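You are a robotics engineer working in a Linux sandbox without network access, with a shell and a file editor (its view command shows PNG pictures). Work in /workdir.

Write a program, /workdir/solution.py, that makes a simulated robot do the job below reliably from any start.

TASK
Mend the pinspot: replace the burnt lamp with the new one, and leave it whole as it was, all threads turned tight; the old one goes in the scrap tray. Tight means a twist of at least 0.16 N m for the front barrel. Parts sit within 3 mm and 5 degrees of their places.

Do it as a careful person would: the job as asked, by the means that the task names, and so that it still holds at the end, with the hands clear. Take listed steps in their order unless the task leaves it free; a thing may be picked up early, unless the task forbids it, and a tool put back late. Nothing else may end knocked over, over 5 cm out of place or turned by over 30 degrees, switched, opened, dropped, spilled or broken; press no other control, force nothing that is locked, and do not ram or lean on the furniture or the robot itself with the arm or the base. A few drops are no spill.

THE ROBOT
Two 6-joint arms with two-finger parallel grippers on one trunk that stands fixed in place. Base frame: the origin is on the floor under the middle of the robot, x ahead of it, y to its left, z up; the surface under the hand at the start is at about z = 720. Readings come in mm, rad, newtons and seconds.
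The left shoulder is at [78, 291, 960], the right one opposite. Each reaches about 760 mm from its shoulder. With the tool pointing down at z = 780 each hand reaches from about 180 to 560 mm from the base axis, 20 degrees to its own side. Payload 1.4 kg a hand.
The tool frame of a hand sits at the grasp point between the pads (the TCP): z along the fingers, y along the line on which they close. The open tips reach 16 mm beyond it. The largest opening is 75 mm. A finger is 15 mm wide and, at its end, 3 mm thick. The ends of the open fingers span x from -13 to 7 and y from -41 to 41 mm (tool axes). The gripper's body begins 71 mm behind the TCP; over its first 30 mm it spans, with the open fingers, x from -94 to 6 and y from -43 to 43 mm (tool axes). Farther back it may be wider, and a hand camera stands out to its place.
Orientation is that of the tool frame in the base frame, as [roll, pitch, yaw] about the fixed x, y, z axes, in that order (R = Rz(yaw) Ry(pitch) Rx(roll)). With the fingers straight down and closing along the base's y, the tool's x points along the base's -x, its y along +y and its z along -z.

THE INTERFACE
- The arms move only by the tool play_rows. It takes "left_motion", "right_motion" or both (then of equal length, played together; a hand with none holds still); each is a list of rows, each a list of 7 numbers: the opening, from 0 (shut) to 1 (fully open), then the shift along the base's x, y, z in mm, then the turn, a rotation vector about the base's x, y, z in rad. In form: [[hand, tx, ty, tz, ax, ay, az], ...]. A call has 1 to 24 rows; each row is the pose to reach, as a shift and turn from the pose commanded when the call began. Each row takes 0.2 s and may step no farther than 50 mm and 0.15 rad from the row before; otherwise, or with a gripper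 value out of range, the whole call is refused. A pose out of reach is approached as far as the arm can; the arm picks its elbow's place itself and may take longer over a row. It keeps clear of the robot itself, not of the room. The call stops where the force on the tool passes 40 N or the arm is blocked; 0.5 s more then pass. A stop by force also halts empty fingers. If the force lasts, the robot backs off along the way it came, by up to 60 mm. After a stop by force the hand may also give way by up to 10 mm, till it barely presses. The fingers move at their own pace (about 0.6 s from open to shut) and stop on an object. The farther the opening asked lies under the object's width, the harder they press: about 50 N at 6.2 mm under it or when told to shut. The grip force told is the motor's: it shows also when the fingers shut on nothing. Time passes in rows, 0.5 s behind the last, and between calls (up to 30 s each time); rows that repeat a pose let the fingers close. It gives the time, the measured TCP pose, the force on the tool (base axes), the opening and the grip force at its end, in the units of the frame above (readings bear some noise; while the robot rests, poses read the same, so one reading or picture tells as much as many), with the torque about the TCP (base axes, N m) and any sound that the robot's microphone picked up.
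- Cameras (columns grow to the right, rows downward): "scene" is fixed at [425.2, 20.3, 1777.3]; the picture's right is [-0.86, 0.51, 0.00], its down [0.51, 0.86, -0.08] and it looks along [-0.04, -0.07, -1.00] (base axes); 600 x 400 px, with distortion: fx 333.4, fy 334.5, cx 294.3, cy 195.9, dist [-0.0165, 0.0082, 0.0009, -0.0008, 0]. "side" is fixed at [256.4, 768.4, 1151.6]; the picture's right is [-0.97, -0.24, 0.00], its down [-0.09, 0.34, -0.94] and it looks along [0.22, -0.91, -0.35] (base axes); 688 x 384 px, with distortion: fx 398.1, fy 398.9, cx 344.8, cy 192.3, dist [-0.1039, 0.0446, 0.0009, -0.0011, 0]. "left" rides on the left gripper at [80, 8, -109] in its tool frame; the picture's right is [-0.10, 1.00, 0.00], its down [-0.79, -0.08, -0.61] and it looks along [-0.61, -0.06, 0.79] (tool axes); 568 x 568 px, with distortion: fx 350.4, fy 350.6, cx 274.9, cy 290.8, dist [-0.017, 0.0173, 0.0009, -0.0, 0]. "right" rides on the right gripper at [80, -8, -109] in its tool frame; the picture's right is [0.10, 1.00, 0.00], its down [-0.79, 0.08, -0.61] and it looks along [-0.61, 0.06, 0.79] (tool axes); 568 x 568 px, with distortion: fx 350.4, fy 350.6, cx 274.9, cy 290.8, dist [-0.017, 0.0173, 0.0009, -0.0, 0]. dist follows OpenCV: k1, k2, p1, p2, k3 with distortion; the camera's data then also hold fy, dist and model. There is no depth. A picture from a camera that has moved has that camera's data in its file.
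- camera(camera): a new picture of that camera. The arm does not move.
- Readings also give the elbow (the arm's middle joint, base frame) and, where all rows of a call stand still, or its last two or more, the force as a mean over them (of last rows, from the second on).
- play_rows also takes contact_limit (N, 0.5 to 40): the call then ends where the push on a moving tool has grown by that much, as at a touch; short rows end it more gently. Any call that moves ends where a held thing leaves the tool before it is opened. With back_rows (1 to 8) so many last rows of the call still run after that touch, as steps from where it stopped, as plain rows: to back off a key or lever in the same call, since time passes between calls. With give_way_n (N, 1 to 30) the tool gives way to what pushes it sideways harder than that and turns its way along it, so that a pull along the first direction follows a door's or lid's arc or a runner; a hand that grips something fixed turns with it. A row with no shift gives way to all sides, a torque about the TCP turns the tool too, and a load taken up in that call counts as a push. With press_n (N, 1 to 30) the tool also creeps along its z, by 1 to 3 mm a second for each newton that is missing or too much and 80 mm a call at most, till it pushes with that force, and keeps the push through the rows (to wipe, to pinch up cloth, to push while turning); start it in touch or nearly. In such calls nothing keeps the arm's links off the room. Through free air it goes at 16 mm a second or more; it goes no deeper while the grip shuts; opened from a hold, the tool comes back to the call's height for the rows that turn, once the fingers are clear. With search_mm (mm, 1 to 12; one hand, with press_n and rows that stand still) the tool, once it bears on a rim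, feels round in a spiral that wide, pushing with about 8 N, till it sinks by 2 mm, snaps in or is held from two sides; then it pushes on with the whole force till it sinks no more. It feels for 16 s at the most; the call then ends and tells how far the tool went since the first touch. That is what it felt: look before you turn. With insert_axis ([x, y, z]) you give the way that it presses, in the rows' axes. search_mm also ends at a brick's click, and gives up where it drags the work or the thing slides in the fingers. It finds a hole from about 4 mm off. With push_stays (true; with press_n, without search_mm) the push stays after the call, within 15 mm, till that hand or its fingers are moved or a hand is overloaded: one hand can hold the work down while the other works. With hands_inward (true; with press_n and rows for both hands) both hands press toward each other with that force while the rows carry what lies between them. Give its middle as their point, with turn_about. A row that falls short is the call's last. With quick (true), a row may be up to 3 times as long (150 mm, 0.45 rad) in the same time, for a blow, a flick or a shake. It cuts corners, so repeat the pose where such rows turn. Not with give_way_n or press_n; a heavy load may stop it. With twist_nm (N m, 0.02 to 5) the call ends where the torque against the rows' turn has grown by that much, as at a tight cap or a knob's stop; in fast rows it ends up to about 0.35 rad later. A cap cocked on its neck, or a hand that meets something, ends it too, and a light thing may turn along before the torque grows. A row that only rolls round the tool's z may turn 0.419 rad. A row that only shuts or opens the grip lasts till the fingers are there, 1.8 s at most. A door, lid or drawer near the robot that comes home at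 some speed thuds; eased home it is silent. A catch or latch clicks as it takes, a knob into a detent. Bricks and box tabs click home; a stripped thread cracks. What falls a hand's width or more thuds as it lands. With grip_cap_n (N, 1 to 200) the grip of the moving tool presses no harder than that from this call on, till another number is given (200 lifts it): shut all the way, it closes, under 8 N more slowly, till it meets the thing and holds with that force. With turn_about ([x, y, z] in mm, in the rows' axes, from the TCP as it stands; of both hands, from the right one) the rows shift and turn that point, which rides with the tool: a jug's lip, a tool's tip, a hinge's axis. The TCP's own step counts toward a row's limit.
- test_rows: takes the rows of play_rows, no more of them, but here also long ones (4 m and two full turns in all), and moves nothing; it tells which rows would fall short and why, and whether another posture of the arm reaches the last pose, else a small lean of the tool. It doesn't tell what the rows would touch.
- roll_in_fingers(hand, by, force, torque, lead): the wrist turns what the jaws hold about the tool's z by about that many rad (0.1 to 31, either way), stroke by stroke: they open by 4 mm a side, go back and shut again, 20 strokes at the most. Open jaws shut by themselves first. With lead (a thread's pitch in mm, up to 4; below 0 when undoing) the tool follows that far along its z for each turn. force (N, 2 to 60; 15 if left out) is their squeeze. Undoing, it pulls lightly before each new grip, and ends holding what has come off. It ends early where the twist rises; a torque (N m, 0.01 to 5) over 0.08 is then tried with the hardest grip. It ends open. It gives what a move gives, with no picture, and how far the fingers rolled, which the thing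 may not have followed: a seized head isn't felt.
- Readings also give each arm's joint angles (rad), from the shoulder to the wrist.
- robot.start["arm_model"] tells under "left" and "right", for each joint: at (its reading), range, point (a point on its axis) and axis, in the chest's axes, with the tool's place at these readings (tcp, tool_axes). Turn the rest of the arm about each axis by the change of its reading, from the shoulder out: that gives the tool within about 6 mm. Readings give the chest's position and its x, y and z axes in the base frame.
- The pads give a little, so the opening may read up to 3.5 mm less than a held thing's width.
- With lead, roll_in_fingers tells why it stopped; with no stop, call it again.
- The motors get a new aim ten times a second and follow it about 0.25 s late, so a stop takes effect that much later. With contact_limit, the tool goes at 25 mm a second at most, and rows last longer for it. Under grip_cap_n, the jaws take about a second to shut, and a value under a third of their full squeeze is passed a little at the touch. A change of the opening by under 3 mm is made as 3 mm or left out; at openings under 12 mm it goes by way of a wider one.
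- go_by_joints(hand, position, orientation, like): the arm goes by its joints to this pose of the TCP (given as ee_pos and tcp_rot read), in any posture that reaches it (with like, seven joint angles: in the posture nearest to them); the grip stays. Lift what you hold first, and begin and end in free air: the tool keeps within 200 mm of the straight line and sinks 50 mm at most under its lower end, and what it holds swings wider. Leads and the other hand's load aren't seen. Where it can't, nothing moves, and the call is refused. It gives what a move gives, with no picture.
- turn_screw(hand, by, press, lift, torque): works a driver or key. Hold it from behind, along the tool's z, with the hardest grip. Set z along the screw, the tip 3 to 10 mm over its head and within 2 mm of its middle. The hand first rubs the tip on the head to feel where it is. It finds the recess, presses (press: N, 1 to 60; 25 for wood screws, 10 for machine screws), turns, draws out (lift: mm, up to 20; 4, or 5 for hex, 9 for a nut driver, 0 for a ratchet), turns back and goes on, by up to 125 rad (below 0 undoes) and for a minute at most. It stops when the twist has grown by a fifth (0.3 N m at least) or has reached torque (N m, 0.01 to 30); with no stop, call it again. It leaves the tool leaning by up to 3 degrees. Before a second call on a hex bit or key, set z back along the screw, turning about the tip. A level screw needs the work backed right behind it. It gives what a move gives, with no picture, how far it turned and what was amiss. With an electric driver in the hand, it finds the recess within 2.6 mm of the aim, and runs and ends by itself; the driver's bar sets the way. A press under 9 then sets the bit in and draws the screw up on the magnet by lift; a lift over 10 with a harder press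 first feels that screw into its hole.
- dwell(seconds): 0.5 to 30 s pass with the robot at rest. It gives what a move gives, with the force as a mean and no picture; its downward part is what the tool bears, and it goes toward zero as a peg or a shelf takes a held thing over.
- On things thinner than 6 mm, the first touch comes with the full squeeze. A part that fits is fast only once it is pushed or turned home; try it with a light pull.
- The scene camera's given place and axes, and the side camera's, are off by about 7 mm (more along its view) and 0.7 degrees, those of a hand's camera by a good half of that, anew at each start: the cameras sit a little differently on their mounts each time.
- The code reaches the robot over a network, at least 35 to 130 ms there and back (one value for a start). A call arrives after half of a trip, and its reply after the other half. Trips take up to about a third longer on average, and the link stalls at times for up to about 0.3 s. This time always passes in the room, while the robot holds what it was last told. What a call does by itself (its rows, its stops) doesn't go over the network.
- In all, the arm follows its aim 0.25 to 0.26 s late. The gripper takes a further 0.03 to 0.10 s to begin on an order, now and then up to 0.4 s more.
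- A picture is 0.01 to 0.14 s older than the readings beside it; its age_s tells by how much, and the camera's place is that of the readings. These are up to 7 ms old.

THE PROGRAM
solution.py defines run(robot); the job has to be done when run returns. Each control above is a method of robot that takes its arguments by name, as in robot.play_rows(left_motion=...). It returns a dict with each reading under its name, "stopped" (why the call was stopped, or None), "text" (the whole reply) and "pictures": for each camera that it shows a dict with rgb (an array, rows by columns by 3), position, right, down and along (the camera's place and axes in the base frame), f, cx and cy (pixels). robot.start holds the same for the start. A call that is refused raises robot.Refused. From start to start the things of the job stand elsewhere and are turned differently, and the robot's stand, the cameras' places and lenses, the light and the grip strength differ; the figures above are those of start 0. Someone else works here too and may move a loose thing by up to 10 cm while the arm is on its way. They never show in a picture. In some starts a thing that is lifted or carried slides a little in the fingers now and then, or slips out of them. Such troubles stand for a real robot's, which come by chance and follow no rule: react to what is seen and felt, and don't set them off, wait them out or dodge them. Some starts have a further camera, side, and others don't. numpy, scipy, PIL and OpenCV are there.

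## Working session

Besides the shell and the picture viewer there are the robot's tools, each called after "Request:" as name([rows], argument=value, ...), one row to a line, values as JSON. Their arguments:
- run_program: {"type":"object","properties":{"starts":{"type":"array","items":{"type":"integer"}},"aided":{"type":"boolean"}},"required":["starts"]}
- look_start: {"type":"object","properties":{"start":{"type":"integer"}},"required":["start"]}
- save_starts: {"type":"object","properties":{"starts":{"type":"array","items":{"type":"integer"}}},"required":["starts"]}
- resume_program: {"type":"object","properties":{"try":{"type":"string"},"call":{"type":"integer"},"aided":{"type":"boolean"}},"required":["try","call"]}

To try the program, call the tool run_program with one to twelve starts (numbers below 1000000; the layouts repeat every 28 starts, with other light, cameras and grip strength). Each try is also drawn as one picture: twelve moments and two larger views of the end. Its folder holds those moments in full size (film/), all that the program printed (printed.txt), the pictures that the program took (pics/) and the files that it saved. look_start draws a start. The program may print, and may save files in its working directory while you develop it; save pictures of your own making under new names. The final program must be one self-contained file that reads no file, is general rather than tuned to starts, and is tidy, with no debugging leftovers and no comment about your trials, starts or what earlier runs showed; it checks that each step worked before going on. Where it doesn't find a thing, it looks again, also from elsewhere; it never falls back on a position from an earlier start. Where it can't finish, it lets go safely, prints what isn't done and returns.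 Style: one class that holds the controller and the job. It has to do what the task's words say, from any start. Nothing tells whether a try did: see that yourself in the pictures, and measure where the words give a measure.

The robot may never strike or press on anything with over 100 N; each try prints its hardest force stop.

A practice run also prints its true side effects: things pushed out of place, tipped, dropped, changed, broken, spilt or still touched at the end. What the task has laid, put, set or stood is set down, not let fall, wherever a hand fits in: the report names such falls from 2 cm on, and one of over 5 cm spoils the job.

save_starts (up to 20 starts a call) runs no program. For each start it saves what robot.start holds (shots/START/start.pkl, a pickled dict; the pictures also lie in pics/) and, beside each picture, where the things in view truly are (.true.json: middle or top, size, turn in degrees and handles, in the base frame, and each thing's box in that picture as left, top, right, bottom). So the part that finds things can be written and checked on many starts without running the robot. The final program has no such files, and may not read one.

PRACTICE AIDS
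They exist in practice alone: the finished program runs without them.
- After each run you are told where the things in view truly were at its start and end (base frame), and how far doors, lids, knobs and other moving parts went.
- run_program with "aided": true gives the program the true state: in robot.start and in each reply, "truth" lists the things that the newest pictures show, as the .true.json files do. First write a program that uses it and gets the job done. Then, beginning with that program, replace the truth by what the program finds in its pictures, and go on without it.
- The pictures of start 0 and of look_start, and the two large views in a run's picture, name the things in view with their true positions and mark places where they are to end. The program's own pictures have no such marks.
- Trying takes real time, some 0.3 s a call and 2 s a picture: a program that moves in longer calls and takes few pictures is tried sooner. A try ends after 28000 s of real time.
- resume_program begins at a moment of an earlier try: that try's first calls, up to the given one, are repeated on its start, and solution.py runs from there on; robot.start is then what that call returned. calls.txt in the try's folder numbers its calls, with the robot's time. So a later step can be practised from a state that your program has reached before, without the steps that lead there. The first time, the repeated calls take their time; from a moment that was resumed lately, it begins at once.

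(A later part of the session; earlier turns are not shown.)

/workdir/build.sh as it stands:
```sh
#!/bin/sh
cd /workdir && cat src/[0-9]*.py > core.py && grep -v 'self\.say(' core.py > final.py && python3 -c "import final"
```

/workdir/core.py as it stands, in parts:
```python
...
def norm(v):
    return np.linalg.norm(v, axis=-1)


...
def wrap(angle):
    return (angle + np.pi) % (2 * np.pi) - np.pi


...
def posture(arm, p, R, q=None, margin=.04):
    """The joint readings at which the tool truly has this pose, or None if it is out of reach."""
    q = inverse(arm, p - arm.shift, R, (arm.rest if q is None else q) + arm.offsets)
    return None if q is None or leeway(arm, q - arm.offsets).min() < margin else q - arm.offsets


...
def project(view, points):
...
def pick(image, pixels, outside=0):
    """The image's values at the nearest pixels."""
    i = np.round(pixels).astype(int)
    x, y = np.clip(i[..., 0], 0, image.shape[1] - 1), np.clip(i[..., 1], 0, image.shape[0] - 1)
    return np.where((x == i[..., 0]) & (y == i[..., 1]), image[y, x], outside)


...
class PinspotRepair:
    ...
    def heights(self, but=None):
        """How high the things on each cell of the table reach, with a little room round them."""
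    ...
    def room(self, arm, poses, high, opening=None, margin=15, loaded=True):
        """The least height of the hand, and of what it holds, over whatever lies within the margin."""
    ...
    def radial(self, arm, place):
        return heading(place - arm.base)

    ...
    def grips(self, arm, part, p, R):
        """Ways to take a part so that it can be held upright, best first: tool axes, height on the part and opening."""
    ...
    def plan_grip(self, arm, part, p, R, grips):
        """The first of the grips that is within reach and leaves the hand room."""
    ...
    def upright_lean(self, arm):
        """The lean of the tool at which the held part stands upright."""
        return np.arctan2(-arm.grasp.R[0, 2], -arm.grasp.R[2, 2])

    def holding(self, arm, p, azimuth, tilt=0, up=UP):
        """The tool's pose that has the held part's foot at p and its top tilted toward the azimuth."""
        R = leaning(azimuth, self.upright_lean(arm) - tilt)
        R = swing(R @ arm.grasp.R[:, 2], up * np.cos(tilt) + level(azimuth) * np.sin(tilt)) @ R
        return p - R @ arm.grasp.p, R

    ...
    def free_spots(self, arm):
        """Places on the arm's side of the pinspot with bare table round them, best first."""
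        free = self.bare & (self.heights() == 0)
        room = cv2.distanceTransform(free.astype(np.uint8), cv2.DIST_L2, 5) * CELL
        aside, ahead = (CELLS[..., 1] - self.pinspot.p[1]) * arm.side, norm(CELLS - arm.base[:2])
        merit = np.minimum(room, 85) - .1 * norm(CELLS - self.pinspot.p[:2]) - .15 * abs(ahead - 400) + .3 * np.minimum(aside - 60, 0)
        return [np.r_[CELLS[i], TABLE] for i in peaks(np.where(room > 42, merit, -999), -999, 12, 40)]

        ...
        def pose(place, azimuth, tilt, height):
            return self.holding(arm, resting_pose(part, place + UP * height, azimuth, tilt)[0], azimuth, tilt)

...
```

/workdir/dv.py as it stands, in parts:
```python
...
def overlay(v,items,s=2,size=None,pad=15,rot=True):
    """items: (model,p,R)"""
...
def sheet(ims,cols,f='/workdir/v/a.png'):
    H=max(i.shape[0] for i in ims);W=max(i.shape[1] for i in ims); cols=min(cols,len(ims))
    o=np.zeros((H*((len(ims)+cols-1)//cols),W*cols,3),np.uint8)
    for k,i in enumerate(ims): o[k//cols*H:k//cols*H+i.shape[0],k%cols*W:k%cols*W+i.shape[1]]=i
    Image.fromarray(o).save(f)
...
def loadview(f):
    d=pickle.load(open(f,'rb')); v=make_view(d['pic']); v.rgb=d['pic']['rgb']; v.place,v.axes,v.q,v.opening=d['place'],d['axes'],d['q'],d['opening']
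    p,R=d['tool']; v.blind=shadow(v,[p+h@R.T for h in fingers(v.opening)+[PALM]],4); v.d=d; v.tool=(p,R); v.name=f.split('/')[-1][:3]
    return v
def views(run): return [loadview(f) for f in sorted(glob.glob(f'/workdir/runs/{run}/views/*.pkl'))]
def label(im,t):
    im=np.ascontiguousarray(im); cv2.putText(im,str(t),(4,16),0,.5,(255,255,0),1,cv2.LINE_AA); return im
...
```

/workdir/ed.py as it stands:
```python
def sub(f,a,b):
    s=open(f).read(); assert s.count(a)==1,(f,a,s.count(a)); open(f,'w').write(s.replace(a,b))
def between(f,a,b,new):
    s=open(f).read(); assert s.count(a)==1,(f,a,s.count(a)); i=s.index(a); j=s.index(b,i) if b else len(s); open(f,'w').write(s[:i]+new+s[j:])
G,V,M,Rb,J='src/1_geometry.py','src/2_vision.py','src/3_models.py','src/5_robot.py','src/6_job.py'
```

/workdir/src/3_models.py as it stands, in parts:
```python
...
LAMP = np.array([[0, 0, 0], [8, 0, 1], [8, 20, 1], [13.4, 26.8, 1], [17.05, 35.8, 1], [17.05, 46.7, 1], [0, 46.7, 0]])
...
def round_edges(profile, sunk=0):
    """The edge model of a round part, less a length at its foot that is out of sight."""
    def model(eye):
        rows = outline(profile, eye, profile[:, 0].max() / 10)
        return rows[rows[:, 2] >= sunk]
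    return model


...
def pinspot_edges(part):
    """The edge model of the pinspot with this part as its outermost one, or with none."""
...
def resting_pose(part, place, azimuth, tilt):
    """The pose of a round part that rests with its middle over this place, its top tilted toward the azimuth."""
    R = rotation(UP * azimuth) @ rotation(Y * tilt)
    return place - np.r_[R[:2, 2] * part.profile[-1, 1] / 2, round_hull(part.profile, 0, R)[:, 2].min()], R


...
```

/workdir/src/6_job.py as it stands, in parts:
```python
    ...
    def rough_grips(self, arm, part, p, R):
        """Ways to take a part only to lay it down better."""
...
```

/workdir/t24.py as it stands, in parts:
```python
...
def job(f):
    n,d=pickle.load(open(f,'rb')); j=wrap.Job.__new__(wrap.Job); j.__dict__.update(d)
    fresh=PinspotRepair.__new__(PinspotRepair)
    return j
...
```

```bash
cd /workdir; for s in 23 8 13 27 28 29 30 31 32 33 34 35; do echo "== $s"; grep -E "Setback|TRUTH|Traceback" runs/044_start$s/log.txt | uniq -c | head -8 | cut -c1-200; done; tail -40 runs/044_start29/log.txt | cut -c1-200
```

```text
== 23
      1 Setback: the pinspot is not where it was.
     12 Setback: there is no place to set the new lamp down.
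== 8
     13 Setback: there is no place to set the new lamp down.
== 13
== 27
     11 Setback: the left hand finds no way to grip the new lamp.
== 28
== 29
     13 Setback: there is no place to set the new lamp down.
== 30
== 31
== 32
     13 Setback: there is no place to set the new lamp down.
== 33
      1 Setback: the new lamp is not seen in its place.
     10 Setback: the fingers did not close on the new lamp.
== 34
     13 Setback: there is no place to set the new lamp down.
== 35
      1 Setback: the pinspot is not where it was.
[147 t296 c12]   pull 1.1 [-1.7 -2.4 -5.1] 54.9
[152 t306 c12]   restroke (array([ 0.5, -0.2,  0.1]), 0.6, 80)
[157 t319 c12]   pull 11.1 [ 0.8  0.5 -1.7] 54.0
[160 t325 c12]   grasp 0.8 [23.7  0.2 48.8] [-23.4   0.2 -52.3]
[160 t325 c12]   lifted 38.6
[160 t325 c12] state ['burnt lamp', 'lens tube'] held [None, 'front barrel'] scrapped False tight False
[162 t331 c13]   grasp 0.88 [23.4  0.4 50.5] [-23.3  -0.3 -52.3]
[168 t342 c13] state ['burnt lamp', 'lens tube'] held [None, None] scrapped False tight False
[177 t360 c14]   grasp 0.85 [11.1  0.1 25.4] [-25.3   0.2 -51.4]
[177 t360 c14]   lifted 22.3
[177 t360 c14] state ['burnt lamp'] held [None, 'lens tube'] scrapped False tight False
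[179 t365 c14]   grasp 0.62 [12.8  0.1 23.4] [-24.1  -0.  -52. ]
[185 t376 c14] state ['burnt lamp'] held [None, None] scrapped False tight False
[202 t418 c14]   hold [-32, 34, 13] -60 45 [ 5.  -5.  -3.5] [ 0.1  0.1 11. ]
[203 t420 c14]   unplug 4.0 0.8 [ 0.8 -1.  -3.1] 33.3
[204 t423 c14]   unplug 6.5 1.6 [ 0.3 -0.1 -4.9] 33.3
[205 t425 c14]   unplug 9.0 2.2 [-0.7 -1.9 -8. ] 33.3
     206 heard pop
[206 t428 c14]   unplug 11.5 55.0 [ 1.2  0.9 -0.7] 33.3
[211 t438 c15]   grasp 0.96 [27.5  1.  31.3] [-40.7  -1.4 -40.3]
[211 t438 c15]   lifted 51.5
[211 t438 c15] state [] held [None, 'burnt lamp'] scrapped False tight False
[221 t463 c16]   grasp 0.83 [27.2  1.  31.9] [-40.2  -1.4 -40.8]
[227 t475 c16]   scrapped (array([ 372.5, -273.5,  731.1]), np.float64(1.39)) True
[227 t475 c16] state [] held [None, None] scrapped True tight False
[236 t494 c17] state [] held ['new lamp', None] scrapped True tight False
Setback: there is no place to set the new lamp down.
Setback: there is no place to set the new lamp down.
Setback: there is no place to set the new lamp down.
Setback: there is no place to set the new lamp down.
Setback: there is no place to set the new lamp down.
Setback: there is no place to set the new lamp down.
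Setback: there is no place to set the new lamp down.
Setback: there is no place to set the new lamp down.
Setback: there is no place to set the new lamp down.
Setback: there is no place to set the new lamp down.
Setback: there is no place to set the new lamp down.
Setback: there is no place to set the new lamp down.
Setback: there is no place to set the new lamp down.
Not done: plugging the new lamp in, putting the lens tube back, screwing the front barrel on tight.
```

```bash
cd /workdir; cat dv.py t24.py; ls runs/044_start29/ | tr '\n' ' '; diff <(sed -n '/def lay_lamp/,/^    def [a-z_]*(self, arm):$/p' src_ctx4/6_job.py) /dev/null | head -40
```

```text
"""dev helpers"""
import pickle,json,glob
from core import *
from PIL import Image
np.set_printoptions(precision=2,suppress=True,linewidth=170)
def canvas(v,s=2,gamma=.7): return cv2.resize(((np.clip(v.rgb,0,255)/255.)**gamma*255).astype(np.uint8),None,fx=s,fy=s,interpolation=cv2.INTER_CUBIC)
def dots(im,us,col=(0,255,0),s=2):
    for u in us:
        if abs(u).max()<5000: cv2.circle(im,(int(round((u[0]+.5)*s-.5)),int(round((u[1]+.5)*s-.5))),1,col,-1)
def overlay(v,items,s=2,size=None,pad=15,rot=True):
    """items: (model,p,R)"""
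    im=canvas(v,s); U=[]
    for m,p,R in items:
        P,u,n,k=image_edges(v,m,p,R)
        if not len(u): continue
        d,ok=find_edges(v,u,n,k,2); ok&=abs(d)<1
        dots(im,u[ok],(0,255,0),s); dots(im,u[~ok],(255,0,0),s); U.append(u)
    if U and size:
        U=np.vstack(U); c=(U.min(0)+U.max(0))/2; w=max((U.max(0)-U.min(0)).max()/2+pad,30)
        M=np.array([[size/(2*w*s),0,size/2-c[0]*size/(2*w)],[0,size/(2*w*s),size/2-c[1]*size/(2*w)]])
        im=cv2.warpAffine(im,M,(size,size),flags=cv2.INTER_AREA)
    elif size: im=cv2.resize(im,(size,size),interpolation=cv2.INTER_AREA)
    return im[::-1,::-1] if rot else im
def sheet(ims,cols,f='/workdir/v/a.png'):
    H=max(i.shape[0] for i in ims);W=max(i.shape[1] for i in ims); cols=min(cols,len(ims))
    o=np.zeros((H*((len(ims)+cols-1)//cols),W*cols,3),np.uint8)
    for k,i in enumerate(ims): o[k//cols*H:k//cols*H+i.shape[0],k%cols*W:k%cols*W+i.shape[1]]=i
    Image.fromarray(o).save(f)
def loadpic(f):
    j=json.load(open(f.replace('.png','.json'))); j['rgb']=np.array(Image.open(f).convert('RGB')); return j

def loadview(f):
    d=pickle.load(open(f,'rb')); v=make_view(d['pic']); v.rgb=d['pic']['rgb']; v.place,v.axes,v.q,v.opening=d['place'],d['axes'],d['q'],d['opening']
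    p,R=d['tool']; v.blind=shadow(v,[p+h@R.T for h in fingers(v.opening)+[PALM]],4); v.d=d; v.tool=(p,R); v.name=f.split('/')[-1][:3]
    return v
def views(run): return [loadview(f) for f in sorted(glob.glob(f'/workdir/runs/{run}/views/*.pkl'))]
def label(im,t):
    im=np.ascontiguousarray(im); cv2.putText(im,str(t),(4,16),0,.5,(255,255,0),1,cv2.LINE_AA); return im
PAL=np.array([[0,0,0],[170,130,70],[50,50,90],[255,255,255],[255,200,0],[255,0,0]],np.uint8)
def crop(im,u,w,size,s=1):
    M=np.array([[size/(2*w*s),0,size/2-u[0]*size/(2*w)],[0,size/(2*w*s),size/2-u[1]*size/(2*w)]])
    return cv2.warpAffine(im,M,(size,size),flags=cv2.INTER_LINEAR)[::-1,::-1]
def where(v,name):
    T=v.d['truth']; c=np.array(T[name]['centre'],float)
    if v.d['pinspot'] and 'pinspot body' in T: c[:2]+=v.d['pinspot'].p[:2]-np.array(T['pinspot body']['centre'][:2])
    return c
from dv import *
import wrap,time
def job(f):
    n,d=pickle.load(open(f,'rb')); j=wrap.Job.__new__(wrap.Job); j.__dict__.update(d)
    fresh=PinspotRepair.__new__(PinspotRepair)
    return j
class R0:
    start=pickle.load(open('shots/4/start.pkl','rb'))
F=PinspotRepair(R0)
def fix(j):
    for k in('barrel','stack','lamp','burnt'):
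        p=getattr(j,k); pose=p.pose; vars(p).update(vars(getattr(F,k))); p.pose=pose
    return j
if __name__=='__main__':
    j=fix(job('runs/030_start1/state_154.pkl')); ims=[]
    for v in views('031_start1')+views('030_start1')[-2:-1]:
        j=fix(job('runs/030_start1/state_154.pkl')); a=j.right; g0=a.grasp.p; t=time.time()
        f=j.sight_grasp(a,v); print(v.name,g0,a.grasp.p,round(f.score,2),f.p[2]+46,v.d['truth']['front barrel']['centre'],time.time()-t)
    j=fix(job('runs/030_start4/state_263.pkl'))
    for v in views('030_start4'):
        if int(v.name)>176 and v.d['arm']=='right':
            for part in (j.stack,j.barrel):
                c=where(v,part.name); 
                if not pick(~v.blind,project(v,c),False): continue
                for g in (part.pose,None):
                    f=j.sight_loose(v,part,g); print(v.name,part.name,'guess' if g else 'free',f and ((f.p-c)[:2],round(f.score,2),f.count,round(colour_share(v,part,f.p,f.R),2)))
    j=fix(job('runs/030_start19/state_215.pkl')); a=j.left
    for c in (0,14,7,-14): print(c,np.array(j.azimuths(a,((52,0),(108,0),(85,c*DEG))))/DEG)
calls.txt film film.png log.txt pics printed.txt solution.py state_160.pkl state_168.pkl state_177.pkl state_185.pkl state_211.pkl state_227.pkl state_236.pkl state_33.pkl state_37.pkl state_68.pkl views 1,9d0
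<     def lay_lamp(self, arm):
<         """Lay the lamp down again, in the open and turned so that it can be taken the right way."""
<         part, flipped = arm.held, arm.grasp.R[0, 2] > 0
<         places = [(spot, self.radial(arm, spot) + turn * DEG) for spot in self.free_spots(arm) for turn in (-75, 75, -60, 60, -90, 90)]
<         good = [(spot, toward + np.pi * flipped, LAMP_LIES * (-1 if flipped else 1)) for spot, toward in places
<                 if self.plan_grip(arm, part, *(pose := (spot + UP * 8 - level(toward) * 22, rotation(UP * toward) @ rotation(Y * LAMP_LIES))), self.grips(arm, part, *pose)[:1])]
<         self.set_down(arm, good)
< 
<     def scrap(self, arm):
```

```bash
cd /workdir; cat e2.py | head -150; cat t30.py t31.py
```

```text
from ed import *
between(J,'    def grips(self','    def close_on(','''    def grips(self, arm, part, p, R):
        """Ways to take a part so that it can be held upright, best first: tool axes, height on the part and opening."""
        width, top = 2 * part.profile[:, 0].max(), R[:, 2]
        if top[2] < -.9:
            return []
        if top[2] < .9:
            return [(leaning(heading(top), lean * DEG - part.tilts[1]), part.waist, min(width + room, 75))
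                    for room in (18, 11) for lean in (48, 54, 60)]
        pressing = part is self.lamp and part in self.fitted  # a steep hand is the stiffest
        over = self.pinspot.p + UP * (part.waist + (part.seat if pressing else part.lift))
        leans = [lean * DEG for lean in ((10, 16, 22, 28, 34) if pressing else part.leans)
                 if posture(arm, over, leaning(self.radial(arm, over), lean * DEG), margin=.15) is not None]
        turns = (20, 35, 0, 50, -20) if part is self.burnt else (0, 20, -20, 40, -40, 60, -60)
        return [(leaning(self.radial(arm, p) + turn * DEG, lean), part.waist, min(width + 24, 75)) for lean in leans for turn in turns]

    def rough_grips(self, arm, part, p, R):
        """Ways to take a part only to lay it down better."""
        top = R[:, 2]
        if abs(top[2]) > .9:
            ways = [(turn, -42) for turn in SIDEWAYS] * (top[2] < 0) + list(product(FORWARD + SIDEWAYS, (25, 10, 40)))
            axes = [leaning(self.radial(arm, p) + turn * DEG, lean * DEG) for turn, lean in ways]
        else:
            axes = [rotation(top * bank * DEG) @ leaning(heading(top) + turn, lean * DEG)
                    for bank in (0, 14, -14, 26, -26, 38, -38) for lean in (0, 15, -15, 30) for turn in (0, np.pi)]
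        heights = (part.waist, 10) if part.profile is LAMP else (part.waist,)
        return [(tool, height, min(girth(part.profile, height) + room, 75)) for room in (18, 11) for height in heights for tool in axes]

    def plan_grip(self, arm, part, p, R, grips):
        """The first of the grips that is within reach and leaves the hand room."""
        high = self.heights(part)
        for axes, height, opening in grips:
            place = p + R[:, 2] * height - axes @ [-2, 0, part.bite]
            shallow = max(0, 3 - self.room(arm, [(place, axes)], None, opening)) / -axes[2, 2]
            place = place - axes[:, 2] * shallow
            poses = [(place - axes[:, 2] * back, axes) for back in (0, 15, 30, 60)]
            if shallow + part.bite < 12 and self.room(arm, poses, high, opening, 3) > 1 \\
                    and all(posture(arm, *pose, margin=.06) is not None for pose in (poses[0], poses[-1], (place + UP * 30, axes))):
                return Record(p=place, R=axes, before=poses[-1][0], opening=opening, width=girth(part.profile, height))
        return None

''')
sub(J,'''            if not grip and part.profile is LAMP and R[2, 2] < .9:
                grip = self.plan_grip(arm, part, p, R, self.rough_grips(part, R))
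''','''            if not grip and part not in self.fitted:
                grip = self.plan_grip(arm, part, p, R, self.rough_grips(arm, part, p, R))
''')
sub(Rb,'''        high = cv2.dilate(high, disc(margin))
        points = np.vstack([p + points @ R.T for p, R in poses])
        return (points[:, 2] - TABLE - pick(high, cell_of(points))).min()''','''        points = np.vstack([p + points @ R.T for p, R in poses])
        below = 0 if high is None else pick(cv2.dilate(high, disc(margin)), cell_of(points))
        return (points[:, 2] - TABLE - below).min()''')
sub(M,'def round_hull(','''def girth(profile, height):
    return 2 * np.interp(height, profile[1:-1, 1], profile[1:-1, 0])


def round_hull(''')
sub(G,'JOINTS = [0','FORWARD, SIDEWAYS = (0, 25, -25, 50, -50), (-90, 90, -75, 75, -105, 105)  # turns of the hand from the way its arm points\nJOINTS = [0')
between(M,'def resting_poses(','def evidence_of(','''def resting_pose(part, place, azimuth, tilt):
    """The pose of a round part that rests with its middle over this place, its top tilted toward the azimuth."""
    R = rotation(UP * azimuth) @ rotation(Y * tilt)
    return place - np.r_[R[:2, 2] * part.profile[-1, 1] / 2, round_hull(part.profile, 0, R)[:, 2].min()], R


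def resting_poses(part):
    """The ways in which a round part rests on the table, its middle over the origin."""
    return [resting_pose(part, UP * TABLE, yaw * DEG, tilt) for tilt in part.tilts for yaw in range(0, 360, 20 if 0 < tilt < np.pi else 360)]


''')
sub(J,'''            R = rotation(UP * azimuth) @ rotation(Y * tilt)
            middle = R[:, 2] * part.profile[-1, 1] / 2
            foot = place + np.r_[-middle[:2], height - round_hull(part.profile, 0, R)[:, 2].min()]
            return self.holding(arm, foot, azimuth, tilt)
''','''            return self.holding(arm, resting_pose(part, place + UP * height, azimuth, tilt)[0], azimuth, tilt)
''')
sub(J,'''        place, azimuth, tilt = target
        part.pose = Record(p=np.r_[self.held_pose(arm)[0][:2], place[2] + abs(np.sin(tilt)) * part.profile[1, 0]],
                           R=rotation(UP * azimuth) @ rotation(Y * tilt))
        self.let_go(arm)
''','''        p, R = resting_pose(part, *target)
        part.pose = Record(p=np.r_[self.held_pose(arm)[0][:2], p[2]], R=R)
        self.let_go(arm)
        part.pose = self.sight_loose(self.look(arm), part, part.pose)
''')
between(J,'    def park(','    # ------------------------------------------------------------ work on','''    def park(self, arm):
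        """Set the held part down in the open, as near to upright as the grip allows and turned so that it is good to take."""
        part, spots, lying = arm.held, self.free_spots(arm), arm.held.tilts[1]

        def places():
            for tilt in (0, lying, -lying, np.pi)[part.profile is LAMP:]:
                if abs(wrap(self.upright_lean(arm) - tilt - 5 * DEG)) < 58 * DEG:
                    for spot, turn in product(spots, SIDEWAYS if abs(tilt) == lying else FORWARD):
                        place = spot, self.radial(arm, spot) + turn * DEG, tilt
                        pose = resting_pose(part, *place)
                        grips = self.grips(arm, part, *pose)[:1 if tilt else None] or self.rough_grips(arm, part, *pose)[:len(SIDEWAYS)]
                        if self.plan_grip(arm, part, *pose, grips):
                            yield place

        self.set_down(arm, places())

''')
sub(J,'''    def holding(self''','''    def upright_lean(self, arm):
        """The lean of the tool at which the held part stands upright."""
        return np.arctan2(-arm.grasp.R[0, 2], -arm.grasp.R[2, 2])

    def holding(self''')
sub(J,'''        axis = arm.grasp.R[:, 2]
        R = leaning(azimuth, np.arctan2(-axis[0], -axis[2]) - tilt)
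        R = swing(R @ axis, up''','''        R = leaning(azimuth, self.upright_lean(arm) - tilt)
        R = swing(R @ arm.grasp.R[:, 2], up''')
between(J,'    def lay_lamp(','    def scrap(','')
sub(J,'''                            for tilt in (LAMP_LIES, 60 * DEG, 45 * DEG, 0) for back in (0, 12) for turn in (0, 30, -30, 60, -60, 85, -85)])
        self.burnt.pose = self.sight_loose(self.look(arm), self.burnt, self.burnt.pose)
''','''                            for tilt in (LAMP_LIES, -LAMP_LIES, np.pi, 60 * DEG, 45 * DEG, 0)
                            for back in (0, 12) for turn in (0, 30, -30, 60, -60, 85, -85)])
''')
sub(J,'''            elif not arm.regrip:
                self.install(arm)
            elif part is self.lamp:
                self.lay_lamp(arm)
            else:
                self.park(arm)
''','''            elif arm.regrip:
                self.park(arm)
            else:
                self.install(arm)
''')
sub(Rb,'colours=(AMBER, RED), tilts=(0,),','colours=(AMBER, RED), tilts=(0, np.pi / 2),')
from dv import *
import sys
run=sys.argv[1]; lo,hi=int(sys.argv[2]),int(sys.argv[3]); size=int(sys.argv[4]) if len(sys.argv)>4 else 400
vs=[v for v in views(run) if lo<=int(v.name)<=hi]
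sheet([label(cv2.resize(canvas(v,1),(size,size),interpolation=cv2.INTER_AREA)[::-1,::-1],v.name+v.d['arm'][0]) for v in vs],3 if size>350 else 4)
print([v.name for v in vs])
from dv import *
import sys
run=sys.argv[1]; lo,hi=int(sys.argv[2]),int(sys.argv[3]); names=sys.argv[4:]
for v in views(run):
    if lo<=int(v.name)<=hi:
        p,R=v.tool; print(v.name,v.d['arm'],'tcp',p.round(1),'lean',round(np.arccos(-R[2,2])/DEG),'open',v.opening,[(n[:6],v.d['truth'][n]['centre'],v.d['truth'][n]['tilt']) for n in names if n in v.d['truth']])
```

```bash
cd /workdir; cat > t40.py <<'EOF'
from t24 import *
import sys,glob
def last(run):
    fs=sorted(glob.glob(f'runs/{run}/state_*.pkl'),key=lambda f:int(f.split('_')[-1][:-4])); return fs
if __name__=='__main__':
  for run in ('044_start29','044_start8','044_start32','044_start34','044_start23'):
    j=job(last(run)[-1]); a=j.left; part=j.lamp
    print(run,a.held and a.held.name,a.regrip,a.grasp.p,a.grasp.R[:,2],'upright lean',j.upright_lean(a)/DEG, 'open',a.opening)
    spots=j.free_spots(a); print(np.array(spots)[:,:2].tolist())
    high=j.heights(part); a.goal=a.q
    for tilt in (LAMP_LIES,-LAMP_LIES,np.pi):
        ok=abs(wrap.wrap(j.upright_lean(a)-tilt-5*DEG))<58*DEG; print(' tilt',tilt/DEG,ok)
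        if not ok: continue
        for spot in spots[:3]:
            for turn in SIDEWAYS:
                place=spot,j.radial(a,spot)+turn*DEG,tilt; pose=resting_pose(part,*place)
                g=j.plan_grip(a,part,*pose,j.grips(a,part,*pose)[:1])
                p,R=j.holding(a,pose[0],place[1],tilt)
                print('   ',spot[:2],turn,'grip',bool(g),'post',posture(a,p,R,margin=.08) is not None,'room',round(j.room(a,[(p,R)],high,a.opening+18,9,False),1))
EOF
python3 t40.py 2>&1 | head -70
```

```text
044_start29 new lamp True [ 7.   0.  11.5] [-1.   0.  -0.3] upright lean 75.11310506427621 open 15.0
[[492.0, 144.0], [339.0, 120.0], [513.0, 180.0], [327.0, 42.0], [456.0, 126.0], [453.0, 372.0], [417.0, 117.0], [540.0, 213.0], [327.0, 0.0], [492.0, 354.0], [444.0, 411.0], [555.0, 252.0]]
 tilt 75.5 True
    [492. 144.] -90 grip False post True room 3.4
    [492. 144.] 90 grip False post True room 3.4
    [492. 144.] -75 grip False post True room 3.4
    [492. 144.] 75 grip False post True room 3.4
    [492. 144.] -105 grip False post True room 3.4
    [492. 144.] 105 grip False post True room 3.4
    [339. 120.] -90 grip False post True room 3.4
    [339. 120.] 90 grip False post True room 3.4
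    [339. 120.] -75 grip False post True room 3.4
    [339. 120.] 75 grip False post True room 3.4
    [339. 120.] -105 grip False post True room 3.4
    [339. 120.] 105 grip False post True room 3.4
    [513. 180.] -90 grip False post True room 3.4
    [513. 180.] 90 grip False post True room 3.4
    [513. 180.] -75 grip False post True room 3.4
    [513. 180.] 75 grip False post True room 3.4
    [513. 180.] -105 grip False post True room 3.4
    [513. 180.] 105 grip False post True room 3.4
 tilt -75.5 False
 tilt 180.0 False
044_start8 new lamp True [-41.1  -0.   16.2] [ 1.   0.  -0.3] upright lean -75.09133929763611 open 33.1
[[447.0, 195.0], [456.0, 234.0], [405.0, 192.0], [489.0, 195.0], [453.0, 276.0], [414.0, 231.0], [459.0, 318.0], [363.0, 189.0], [531.0, 189.0], [411.0, 273.0], [372.0, 228.0], [456.0, 360.0]]
 tilt 75.5 False
 tilt -75.5 True
    [447. 195.] -90 grip False post True room 7.7
    [447. 195.] 90 grip False post True room 7.7
    [447. 195.] -75 grip False post True room 7.7
    [447. 195.] 75 grip False post True room 7.7
    [447. 195.] -105 grip False post True room 7.7
    [447. 195.] 105 grip False post True room 7.7
    [456. 234.] -90 grip False post True room 7.7
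    [456. 234.] 90 grip False post True room 7.7
    [456. 234.] -75 grip False post True room 7.7
    [456. 234.] 75 grip False post True room 7.7
    [456. 234.] -105 grip False post True room 7.7
    [456. 234.] 105 grip False post True room 7.7
    [405. 192.] -90 grip False post True room 7.7
    [405. 192.] 90 grip False post True room 7.7
    [405. 192.] -75 grip False post True room 7.7
    [405. 192.] 75 grip False post True room 7.7
    [405. 192.] -105 grip False post True room 7.7
    [405. 192.] 105 grip False post True room 7.7
 tilt 180.0 False
044_start32 new lamp True [-42.4   0.   14. ] [ 1.  -0.  -0.3] upright lean -75.27037643118557 open 33.1
[[396.0, 192.0], [396.0, 234.0], [378.0, 270.0], [432.0, 444.0], [423.0, 162.0], [465.0, 420.0], [414.0, 480.0], [342.0, 291.0], [387.0, 450.0], [396.0, 516.0], [468.0, 462.0], [369.0, 162.0]]
 tilt 75.5 False
 tilt -75.5 True
    [396. 192.] -90 grip False post True room 5.7
    [396. 192.] 90 grip False post True room 5.7
    [396. 192.] -75 grip False post True room 5.7
    [396. 192.] 75 grip False post True room 5.7
    [396. 192.] -105 grip False post True room 5.7
    [396. 192.] 105 grip False post True room 5.7
    [396. 234.] -90 grip False post True room 5.7
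    [396. 234.] 90 grip False post True room 5.7
    [396. 234.] -75 grip False post True room 5.7
    [396. 234.] 75 grip False post True room 5.7
    [396. 234.] -105 grip False post True room 5.7
    [396. 234.] 105 grip False post True room 5.7
    [378. 270.] -90 grip False post True room 5.7
    [378. 270.] 90 grip False post True room 5.7
    [378. 270.] -75 grip False post True room 5.7
    [378. 270.] 75 grip False post True room 5.7
    [378. 270.] -105 grip False post True room 5.7
    [378. 270.] 105 grip False post True room 5.7
 tilt 180.0 False
044_start34 new lamp True [-41.6   0.   14.7] [ 1.  -0.  -0.3] upright lean -75.17308984126853 open 33.2
```

```bash
cd /workdir; cat > t41.py <<'EOF'
from t40 import *
def why(j,arm,part,p,R,grips):
    high=j.heights(part)
    for axes,height,opening in grips:
        place = p + R[:, 2] * height - axes @ [-2, 0, part.bite]
        shallow = max(0, 3 - j.room(arm, [(place, axes)], None, opening)) / -axes[2, 2]
        place = place - axes[:, 2] * shallow
        poses = [(place - axes[:, 2] * back, axes) for back in (0, 15, 30, 60)]
        print('  z',axes[:,2],'y',axes[:,1],height,round(opening,1),'shallow',round(shallow,1),'room',round(j.room(arm, poses, high, opening, 3),1),[posture(arm, *pose, margin=.06) is not None for pose in (poses[0], poses[-1], (place + UP * 30, axes))])
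if __name__=='__main__':
  j=job(last('044_start29')[-1]); a=j.left; part=j.lamp
  spot=np.array([453,372,720.])
  for turn in (-90,90):
    pose=resting_pose(part,spot,j.radial(a,spot)+turn*DEG,LAMP_LIES); print(pose[0])
    why(j,a,part,*pose,j.grips(a,part,*pose))
  a.held=None
  why(j,a,part,*pose,j.grips(a,part,*pose))
  j=job(last('044_start27')[-1]); a=j.left; part=j.lamp; print(part.pose.p,part.pose.R[:,2],j.block and j.block.p)
  why(j,a,part,part.pose.p,part.pose.R,j.grips(a,part,part.pose.p,part.pose.R)+j.rough_grips(a,part,part.pose.p,part.pose.R)[:24])
EOF
python3 t41.py; grep -n "def plan_grip" -A16 src_ctx4/6_job.py; tail -22 runs/044_start27/log.txt | head -10
```

```text
[448.9 394.2 727.7]
  z [-0.1  0.5 -0.9] y [1.  0.2 0. ] 41 52.1 shallow 15.2 room 3.0 [True, True, True]
  z [-0.1  0.4 -0.9] y [1.  0.2 0. ] 41 52.1 shallow 10.9 room 3.0 [True, True, True]
  z [-0.   0.3 -1. ] y [1.  0.2 0. ] 41 52.1 shallow 6.7 room 3.0 [True, True, True]
  z [-0.1  0.5 -0.9] y [1.  0.2 0. ] 41 45.1 shallow 15.2 room 3.0 [True, True, True]
  z [-0.1  0.4 -0.9] y [1.  0.2 0. ] 41 45.1 shallow 10.9 room 3.0 [True, True, True]
  z [-0.   0.3 -1. ] y [1.  0.2 0. ] 41 45.1 shallow 6.7 room 3.0 [True, True, True]
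[457.1 349.8 727.7]
  z [ 0.1 -0.5 -0.9] y [-1.  -0.2  0. ] 41 52.1 shallow 15.2 room 3.0 [True, True, True]
  z [ 0.1 -0.4 -0.9] y [-1.  -0.2  0. ] 41 52.1 shallow 10.9 room 3.0 [True, True, True]
  z [ 0.  -0.3 -1. ] y [-1.  -0.2  0. ] 41 52.1 shallow 6.7 room 3.0 [True, True, True]
  z [ 0.1 -0.5 -0.9] y [-1.  -0.2  0. ] 41 45.1 shallow 15.2 room 3.0 [True, True, True]
  z [ 0.1 -0.4 -0.9] y [-1.  -0.2  0. ] 41 45.1 shallow 10.9 room 3.0 [True, True, True]
  z [ 0.  -0.3 -1. ] y [-1.  -0.2  0. ] 41 45.1 shallow 6.7 room 3.0 [True, True, True]
  z [ 0.1 -0.5 -0.9] y [-1.  -0.2  0. ] 41 52.1 shallow 0.0 room 6.3 [True, True, True]
  z [ 0.1 -0.4 -0.9] y [-1.  -0.2  0. ] 41 52.1 shallow 0.0 room 6.4 [True, True, True]
  z [ 0.  -0.3 -1. ] y [-1.  -0.2  0. ] 41 52.1 shallow 0.0 room 6.7 [True, True, True]
  z [ 0.1 -0.5 -0.9] y [-1.  -0.2  0. ] 41 45.1 shallow 0.0 room 6.3 [True, True, True]
  z [ 0.1 -0.4 -0.9] y [-1.  -0.2  0. ] 41 45.1 shallow 0.0 room 6.4 [True, True, True]
  z [ 0.  -0.3 -1. ] y [-1.  -0.2  0. ] 41 45.1 shallow 0.0 room 6.7 [True, True, True]
[365.5 340.  725.3] [0.7 0.7 0.2] [421.4 326.  718.1]
  z [-0.3 -0.3 -0.9] y [-0.7  0.7  0. ] 41 52.1 shallow 0.0 room -12.5 [True, False, True]
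  z [-0.3 -0.3 -0.9] y [-0.7  0.7  0. ] 41 52.1 shallow 0.0 room -12.4 [True, True, True]
  z [-0.2 -0.2 -1. ] y [-0.7  0.7  0. ] 41 52.1 shallow 0.0 room -12.2 [True, True, True]
  z [-0.3 -0.3 -0.9] y [-0.7  0.7  0. ] 41 45.1 shallow 0.0 room -12.5 [True, False, True]
  z [-0.3 -0.3 -0.9] y [-0.7  0.7  0. ] 41 45.1 shallow 0.0 room -12.4 [True, True, True]
  z [-0.2 -0.2 -1. ] y [-0.7  0.7  0. ] 41 45.1 shallow 0.0 room -12.2 [True, True, True]
  z [ 0.  0. -1.] y [-0.7  0.7  0. ] 41 52.1 shallow 0.0 room -11.7 [True, True, True]
  z [ 0.  0. -1.] y [ 0.7 -0.7  0. ] 41 52.1 shallow 0.0 room -11.7 [False, False, False]
  z [ 0.2  0.2 -1. ] y [-0.7  0.7  0. ] 41 52.1 shallow 0.0 room -13.3 [True, True, True]
  z [-0.2 -0.2 -1. ] y [ 0.7 -0.7  0. ] 41 52.1 shallow 0.0 room -13.3 [False, False, False]
  z [-0.2 -0.2 -1. ] y [-0.7  0.7  0. ] 41 52.1 shallow 0.0 room -12.1 [True, True, True]
  z [ 0.2  0.2 -1. ] y [ 0.7 -0.7  0. ] 41 52.1 shallow 0.0 room -12.1 [False, False, False]
  z [ 0.4  0.4 -0.9] y [-0.7  0.7  0. ] 41 52.1 shallow 0.7 room -13.3 [True, True, True]
  z [-0.4 -0.4 -0.9] y [ 0.7 -0.7  0. ] 41 52.1 shallow 0.7 room -13.3 [False, False, False]
  z [-0.2  0.2 -1. ] y [-0.7  0.6  0.2] 41 52.1 shallow 4.4 room -13.3 [True, True, True]
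  z [-0.2  0.2 -1. ] y [ 0.7 -0.6 -0.2] 41 52.1 shallow 4.3 room -13.3 [False, False, False]
  z [ 0.   0.3 -0.9] y [-0.7  0.6  0.2] 41 52.1 shallow 6.1 room -13.3 [True, True, True]
  z [-0.3 -0.  -0.9] y [ 0.7 -0.6 -0.2] 41 52.1 shallow 6.0 room -13.3 [False, False, False]
  z [-0.3 -0.  -0.9] y [-0.7  0.6  0.2] 41 52.1 shallow 4.9 room -13.3 [True, True, True]
  z [ 0.   0.3 -0.9] y [ 0.7 -0.6 -0.2] 41 52.1 shallow 4.9 room -13.3 [False, False, False]
  z [ 0.2  0.5 -0.8] y [-0.7  0.6  0.2] 41 52.1 shallow 7.6 room -13.3 [True, True, True]
  z [-0.5 -0.2 -0.8] y [ 0.7 -0.6 -0.2] 41 52.1 shallow 7.5 room -13.3 [False, False, False]
  z [ 0.2 -0.2 -1. ] y [-0.6  0.7 -0.2] 41 52.1 shallow 4.4 room -1.1 [True, True, True]
  z [ 0.2 -0.2 -1. ] y [ 0.6 -0.7  0.2] 41 52.1 shallow 4.3 room -1.1 [False, False, False]
  z [ 0.3  0.  -0.9] y [-0.6  0.7 -0.2] 41 52.1 shallow 6.1 room -1.1 [True, True, True]
  z [-0.  -0.3 -0.9] y [ 0.6 -0.7  0.2] 41 52.1 shallow 6.0 room -1.1 [False, False, False]
  z [-0.  -0.3 -0.9] y [-0.6  0.7 -0.2] 41 52.1 shallow 4.9 room -1.1 [True, True, True]
  z [ 0.3  0.  -0.9] y [ 0.6 -0.7  0.2] 41 52.1 shallow 4.9 room -1.1 [False, False, False]
  z [ 0.5  0.2 -0.8] y [-0.6  0.7 -0.2] 41 52.1 shallow 7.6 room -1.1 [True, True, True]
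  z [-0.2 -0.5 -0.8] y [ 0.6 -0.7  0.2] 41 52.1 shallow 7.5 room -1.1 [False, False, False]
107:    def plan_grip(self, arm, part, p, R, grips):
108-        """The first of the grips that is within reach and leaves the hand room."""
109-        high = self.heights(part)
110-        for azimuth, lean, height, opening in grips:
111-            axes, waist = leaning(azimuth, lean), p + R[:, 2] * height
112-            place = waist - axes @ [-2, 0, part.bite]
113-            place = place + UP * max(0, 3 - self.room(arm, [(place, axes)], 0 * high, opening))
114-            poses = [(place - axes[:, 2] * back, axes) for back in (0, 15, 30, 60)]
115-            if all(posture(arm, *pose, margin=.06) is not None for pose in (poses[0], poses[-1], (place + UP * 30, axes))) \
116-                    and self.room(arm, poses, high, opening, 3) > 1:
117-                return Record(p=place, R=axes, before=poses[-1][0], opening=opening,
118-                              width=2 * np.interp(height, part.profile[1:-1, 1], part.profile[1:-1, 0]))
119-        return None
120-
121-    def close_on(self, arm, part, width):
122-        self.set_jaws(arm, 0, part.squeeze)
123-        if not -4.5 < arm.opening - width < 2.5:
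[208 t421 c18]   unplug 6.5 1.5 [-1.5 -0.1 -5.9] 33.3
[209 t423 c18]   unplug 9.0 2.1 [-2.3 -0.7 -8.1] 33.3
     210 heard pop
[210 t425 c18]   unplug 11.5 68.8 [-0.7  0.   0.2] 33.1
[215 t435 c18]   grasp 0.93 [28.7  0.6 32.5] [-39.8  -0.6 -41.2]
[215 t435 c18]   lifted 67.0
[215 t435 c18] state [] held [None, 'burnt lamp'] scrapped False tight False
[225 t460 c20]   grasp 0.92 [29.   0.4 31.9] [-40.2  -0.5 -40.9]
[231 t471 c20]   scrapped (array([ 614.1, -302.1,  725.9]), np.float64(1.48)) True
[231 t471 c20] state [] held [None, None] scrapped True tight False
```

```bash
cd /workdir; python3 - <<'EOF'
from ed import *
sub(J,"3 - self.room(arm, [(place, axes)], None, opening))","3 - self.room(arm, [(place, axes)], None, opening, loaded=False))")
sub(J,"self.room(arm, poses, high, opening, 3) > 1","self.room(arm, poses, high, opening, 3, False) > 1")
EOF
./build.sh; ls runs/044_start27/views | tr '\n' ' '; cat > t42.py <<'EOF'
from t41 import *
j=job(last('044_start27')[-1]); ims=[]
vs=[v for v in views('044_start27') if v.d['arm']=='left']
for v in vs:
    u=project(v,j.lamp.pose.p)
    if pick(~v.blind,u,False) and norm(v.place-j.lamp.pose.p)<330:
        ims.append(label(overlay(v,[(round_edges(LAMP),j.lamp.pose.p,j.lamp.pose.R),(block_edges,j.block.p,j.block.R)],3,400),v.name))
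sheet(ims[:3],3)
EOF
python3 t42.py
```

```text
003.pkl 005.pkl 007.pkl 009.pkl 011.pkl 013.pkl 015.pkl 017.pkl 019.pkl 021.pkl 023.pkl 025.pkl 027.pkl 029.pkl 031.pkl 033.pkl 035.pkl 037.pkl 039.pkl 041.pkl 043.pkl 045.pkl 048.pkl 050.pkl 052.pkl 054.pkl 056.pkl 058.pkl 060.pkl 062.pkl 064.pkl 066.pkl 068.pkl 070.pkl 072.pkl 074.pkl 076.pkl 078.pkl 086.pkl 093.pkl 100.pkl 107.pkl 114.pkl 120.pkl 127.pkl 136.pkl 144.pkl 152.pkl 160.pkl 162.pkl 168.pkl 170.pkl 180.pkl 182.pkl 188.pkl 190.pkl 192.pkl 194.pkl 215.pkl 219.pkl 221.pkl 223.pkl 225.pkl 231.pkl 234.pkl 237.pkl 240.pkl 243.pkl 246.pkl 249.pkl 252.pkl 255.pkl 258.pkl 261.pkl 
```

View /workdir/v/a.png

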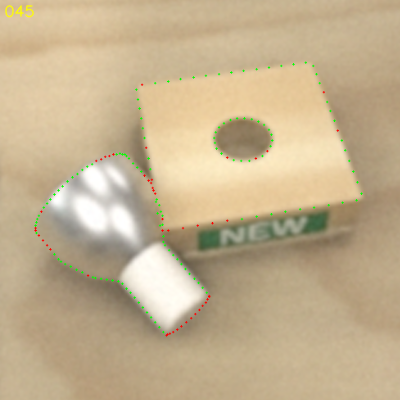

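```bash
cd /workdir; grep -B32 -m1 -A6 "not seen in its place" runs/044_start33/log.txt | cut -c1-190; echo; grep -B5 -m1 -A6 "pinspot is not where" runs/044_start23/log.txt | cut -c1-190;  echo; grep -B5 -m1 -A6 "pinspot is not where" runs/044_start35/log.txt | cut -c1-190
```

```text
[188 t386 c13]   lifted 23.2
[188 t386 c13] state ['burnt lamp'] held [None, 'lens tube'] scrapped False tight False
[191 t394 c14]   grasp 0.86 [12.   0.3 22.6] [-30.9  -0.2 -48.2]
[197 t405 c14] state ['burnt lamp'] held [None, None] scrapped False tight False
[215 t448 c14]   hold [-32, 34, 13] -50 45 [ 2.8 -2.9 -2.8] [-1.4  1.  10.3]
[216 t451 c14]   unplug 4.0 0.6 [ 1.1  0.6 -3.2] 33.3
[217 t453 c14]   unplug 6.5 0.8 [ 1.3  0.  -5. ] 33.3
[218 t456 c15]   unplug 9.0 1.2 [ 1.4 -0.3 -7.5] 33.3
[219 t458 c15]   unplug 11.5 1.5 [  2.1  -0.2 -10.3] 33.3
     220 heard pop
[220 t460 c15]   unplug 14.0 80.9 [-2.2 -1.   0.2] 33.3
[225 t470 c15]   grasp 0.94 [23.9  1.2 34.6] [-34.9  -1.3 -45.4]
[225 t470 c15]   lifted 71.8
[225 t470 c15] state [] held [None, 'burnt lamp'] scrapped False tight False
[239 t502 c17]   grasp 0.92 [23.9  1.1 34.8] [-35.6  -1.3 -44.9]
[245 t513 c17]   scrapped (array([ 439.8, -165.3,  721.3]), np.float64(1.2)) True
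[245 t513 c17] state [] held [None, None] scrapped True tight False
[253 t532 c17] state [] held ['new lamp', None] scrapped True tight False
[255 t538 c18]   grasp 0.81 [36.3  0.2 21.4] [-42.7   0.3 -38.2]
[255 t538 c18]   line up [ -4.7   7.4 110.5] pin 0.82 78 [507.2  27.1 721.8] [0. 0.]
[257 t541 c18]   grasp 0.76 [35.9  0.1 22.1] [-41.9   0.3 -39.1]
[257 t541 c18]   line up [ 2.3 -1.1 93.8] pin 0.82 91 [506.6  27.5 721.6] [ 0.3 -0.1]
[259 t546 c18]     lower 10.2 lag -0.1 drift [-1.   0.2] [-1.9  1.  -0.2]
[260 t547 c18]     lower 5.5 lag 0.1 drift [0.9 0. ] [ 1.3 -0.5  1. ]
[261 t549 c18]     lower 2.6 lag 2.3 drift [ 0.1 -0.8] [0.  0.  0.1]
[262 t550 c18]     lower -2.3 lag 2.3 drift [1.  1.4] [-2.9  1.4  0.1]
[263 t552 c18]     lower -3.8 lag 5.8 drift [0.7 0.5] [-0.9  0.4  1.7]
[264 t554 c18]     lower -4.6 lag 11.1 drift [1.5 2.1] [ 4.4 -2.1  2.6]
[265 t557 c18]     lower -6.4 lag 15.3 drift [6.2 0.1] [-1.2  1.9  5.1]
[266 t559 c18]     lower -7.0 lag 20.8 drift [7.1 0.3] [-0.8 -0.2  6.2]
[268 t565 c18]     lower -9.4 lag 22.3 drift [12.9  2.1] [-0.6 -0.4  6.4]
[272 t571 c18]   seated 0.14 11 -5.6 0.83
Setback: the new lamp is not seen in its place.
Setback: the fingers did not close on the new lamp.
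Setback: the fingers did not close on the new lamp.
Setback: the fingers did not close on the new lamp.
Setback: the fingers did not close on the new lamp.
Setback: the fingers did not close on the new lamp.
Setback: the fingers did not close on the new lamp.

[227 t466 c16]   grasp 0.86 [25.9  1.1 37.3] [-36.8  -1.3 -43.9]
[233 t476 c16]   scrapped (array([ 467.2, -263.4,  722.1]), np.float64(1.08)) True
[233 t476 c16] state [] held [None, None] scrapped True tight False
[244 t501 c16] state [] held ['new lamp', None] scrapped True tight False
[246 t506 c16]   grasp 0.76 [35.5 -0.6 20.3] [-50.    0.8 -27.9]
Setback: the pinspot is not where it was.
Setback: there is no place to set the new lamp down.
Setback: there is no place to set the new lamp down.
Setback: there is no place to set the new lamp down.
Setback: there is no place to set the new lamp down.
Setback: there is no place to set the new lamp down.
Setback: there is no place to set the new lamp down.

[223 t466 c18]   grasp 0.93 [25.   0.4 36.1] [-32.6  -0.3 -47.1]
[229 t477 c18]   scrapped (array([ 407. , -171.7,  722.6]), np.float64(1.2)) True
[229 t477 c18] state [] held [None, None] scrapped True tight False
[237 t497 c18] state [] held ['new lamp', None] scrapped True tight False
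[240 t505 c19]   grasp 0.73 [36.4  0.8 27.6] [-49.2  -1.2 -29.3]
Setback: the pinspot is not where it was.
[245 t515 c19]   grasp 0.7 [36.1  0.8 28.4] [-49.   -1.2 -29.7]
[251 t526 c19] state [] held [None, None] scrapped True tight False
[258 t539 c20] state [] held ['new lamp', None] scrapped True tight False
[260 t544 c20]   grasp 0.85 [28.1  0.7 32.6] [-40.5  -1.1 -40.5]
[260 t544 c20]   line up [  0.1   2.7 105.4] pin 0.77 86 [521.1  21.  720.9] [ 0.1 -0.2]
[262 t546 c20]   grasp 0.75 [27.7  0.8 33.3] [-40.2  -1.3 -40.8]
```

```bash
cd /workdir; cat > t43.py <<'EOF'
from t41 import *
ims=[]
for run,names in (('044_start33',('255','257','272')),('044_start23',('246',)),('044_start35',('240','260'))):
    for n in names:
        v=loadview(f'runs/{run}/views/{n}.pkl'); P=v.d['pinspot']; it=[(pinspot_edges(None),P.p,P.R)]
        if v.d['held']:
            p,R=v.tool; g=v.d['grasp']; it.append((round_edges(LAMP),p+R@g.p,R@g.R))
        ims.append(label(overlay(v,it,2,430),run[-2:]+' '+n))
        print(run,n,P.p,[(k,v.d['truth'][k]['centre']) for k in('new lamp','pinspot body')])
sheet(ims,3)
EOF
python3 t43.py; grep -h "lower" -A0 runs/044_start{28,30,13}/log.txt | grep -v "^--" | head -0; grep -A14 "held \['new lamp'" runs/044_start30/log.txt | cut -c1-150 | tail -16
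```

```text
044_start33 255 [505.5  30.3 719.9] [('new lamp', [501.0, 36.0, 853.0]), ('pinspot body', [505.0, 30.0, 758.0])]
044_start33 257 [507.2  27.1 721.8] [('new lamp', [510.0, 26.0, 837.0]), ('pinspot body', [505.0, 30.0, 758.0])]
044_start33 272 [506.6  27.5 721.6] [('new lamp', [583.0, -5.0, 749.0]), ('pinspot body', [505.0, 30.0, 758.0])]
044_start23 246 [518.1  31.9 720.3] [('new lamp', [499.0, 33.0, 857.0]), ('pinspot body', [505.0, 30.0, 758.0])]
044_start35 240 [520.7  23.7 720. ] [('new lamp', [506.0, 35.0, 853.0]), ('pinspot body', [505.0, 30.0, 758.0])]
044_start35 260 [520.3  21.5 719.2] [('new lamp', [504.0, 32.0, 849.0]), ('pinspot body', [505.0, 30.0, 758.0])]
[251 t507 c17] state [] held [None, None] scrapped True tight False
[260 t523 c17] state [] held ['new lamp', None] scrapped True tight False
[262 t528 c18]   grasp 0.9 [28.5 -0.4 35.8] [-39.8   0.4 -41.2]
[262 t528 c18]   line up [  1.1   4.8 101.9] pin 0.9 103 [452.3 -21.3 721.2] [ 0.4 -0.2]
[264 t530 c18]   grasp 0.79 [28.5 -0.5 35.7] [-39.9   0.4 -41.1]
[264 t530 c18]   line up [  1.7  -1.7 100.1] pin 0.84 102 [452.1 -20.6 721.2] [ 0.3 -0.3]
[266 t534 c18]     lower 12.1 lag 0.8 drift [ 0.3 -1.2] [ 0.7 -0.3  1.5]
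[267 t536 c18]     lower 7.2 lag 0.9 drift [ 0.6 -0.1] [-0.2 -0.8  0.7]
[268 t538 c18]     lower 1.8 lag 0.5 drift [-0.4 -0. ] [0.9 0.3 0.5]
[269 t539 c18]     lower -1.6 lag 2.1 drift [ 0.8 -0.3] [-0.3 -0.2  1.9]
[270 t541 c18]     lower -5.8 lag 3.0 drift [2.1 1.1] [-0.4 -0.2  0.2]
[271 t543 c18]     lower -10.5 lag 4.3 drift [1.3 1.1] [-0.3 -0.1  3.1]
[272 t545 c18]     lower -15.5 lag 5.4 drift [2.6 0.6] [-0.6 -0.1  2.8]
[273 t547 c18]     lower -16.6 lag 10.3 drift [2.8 0.2] [-1.5  1.   5.8]
[277 t552 c18]   seated 0.6 46 1.6 0.65
[277 t552 c18] state ['new lamp'] held [None, None] scrapped True tight False
```

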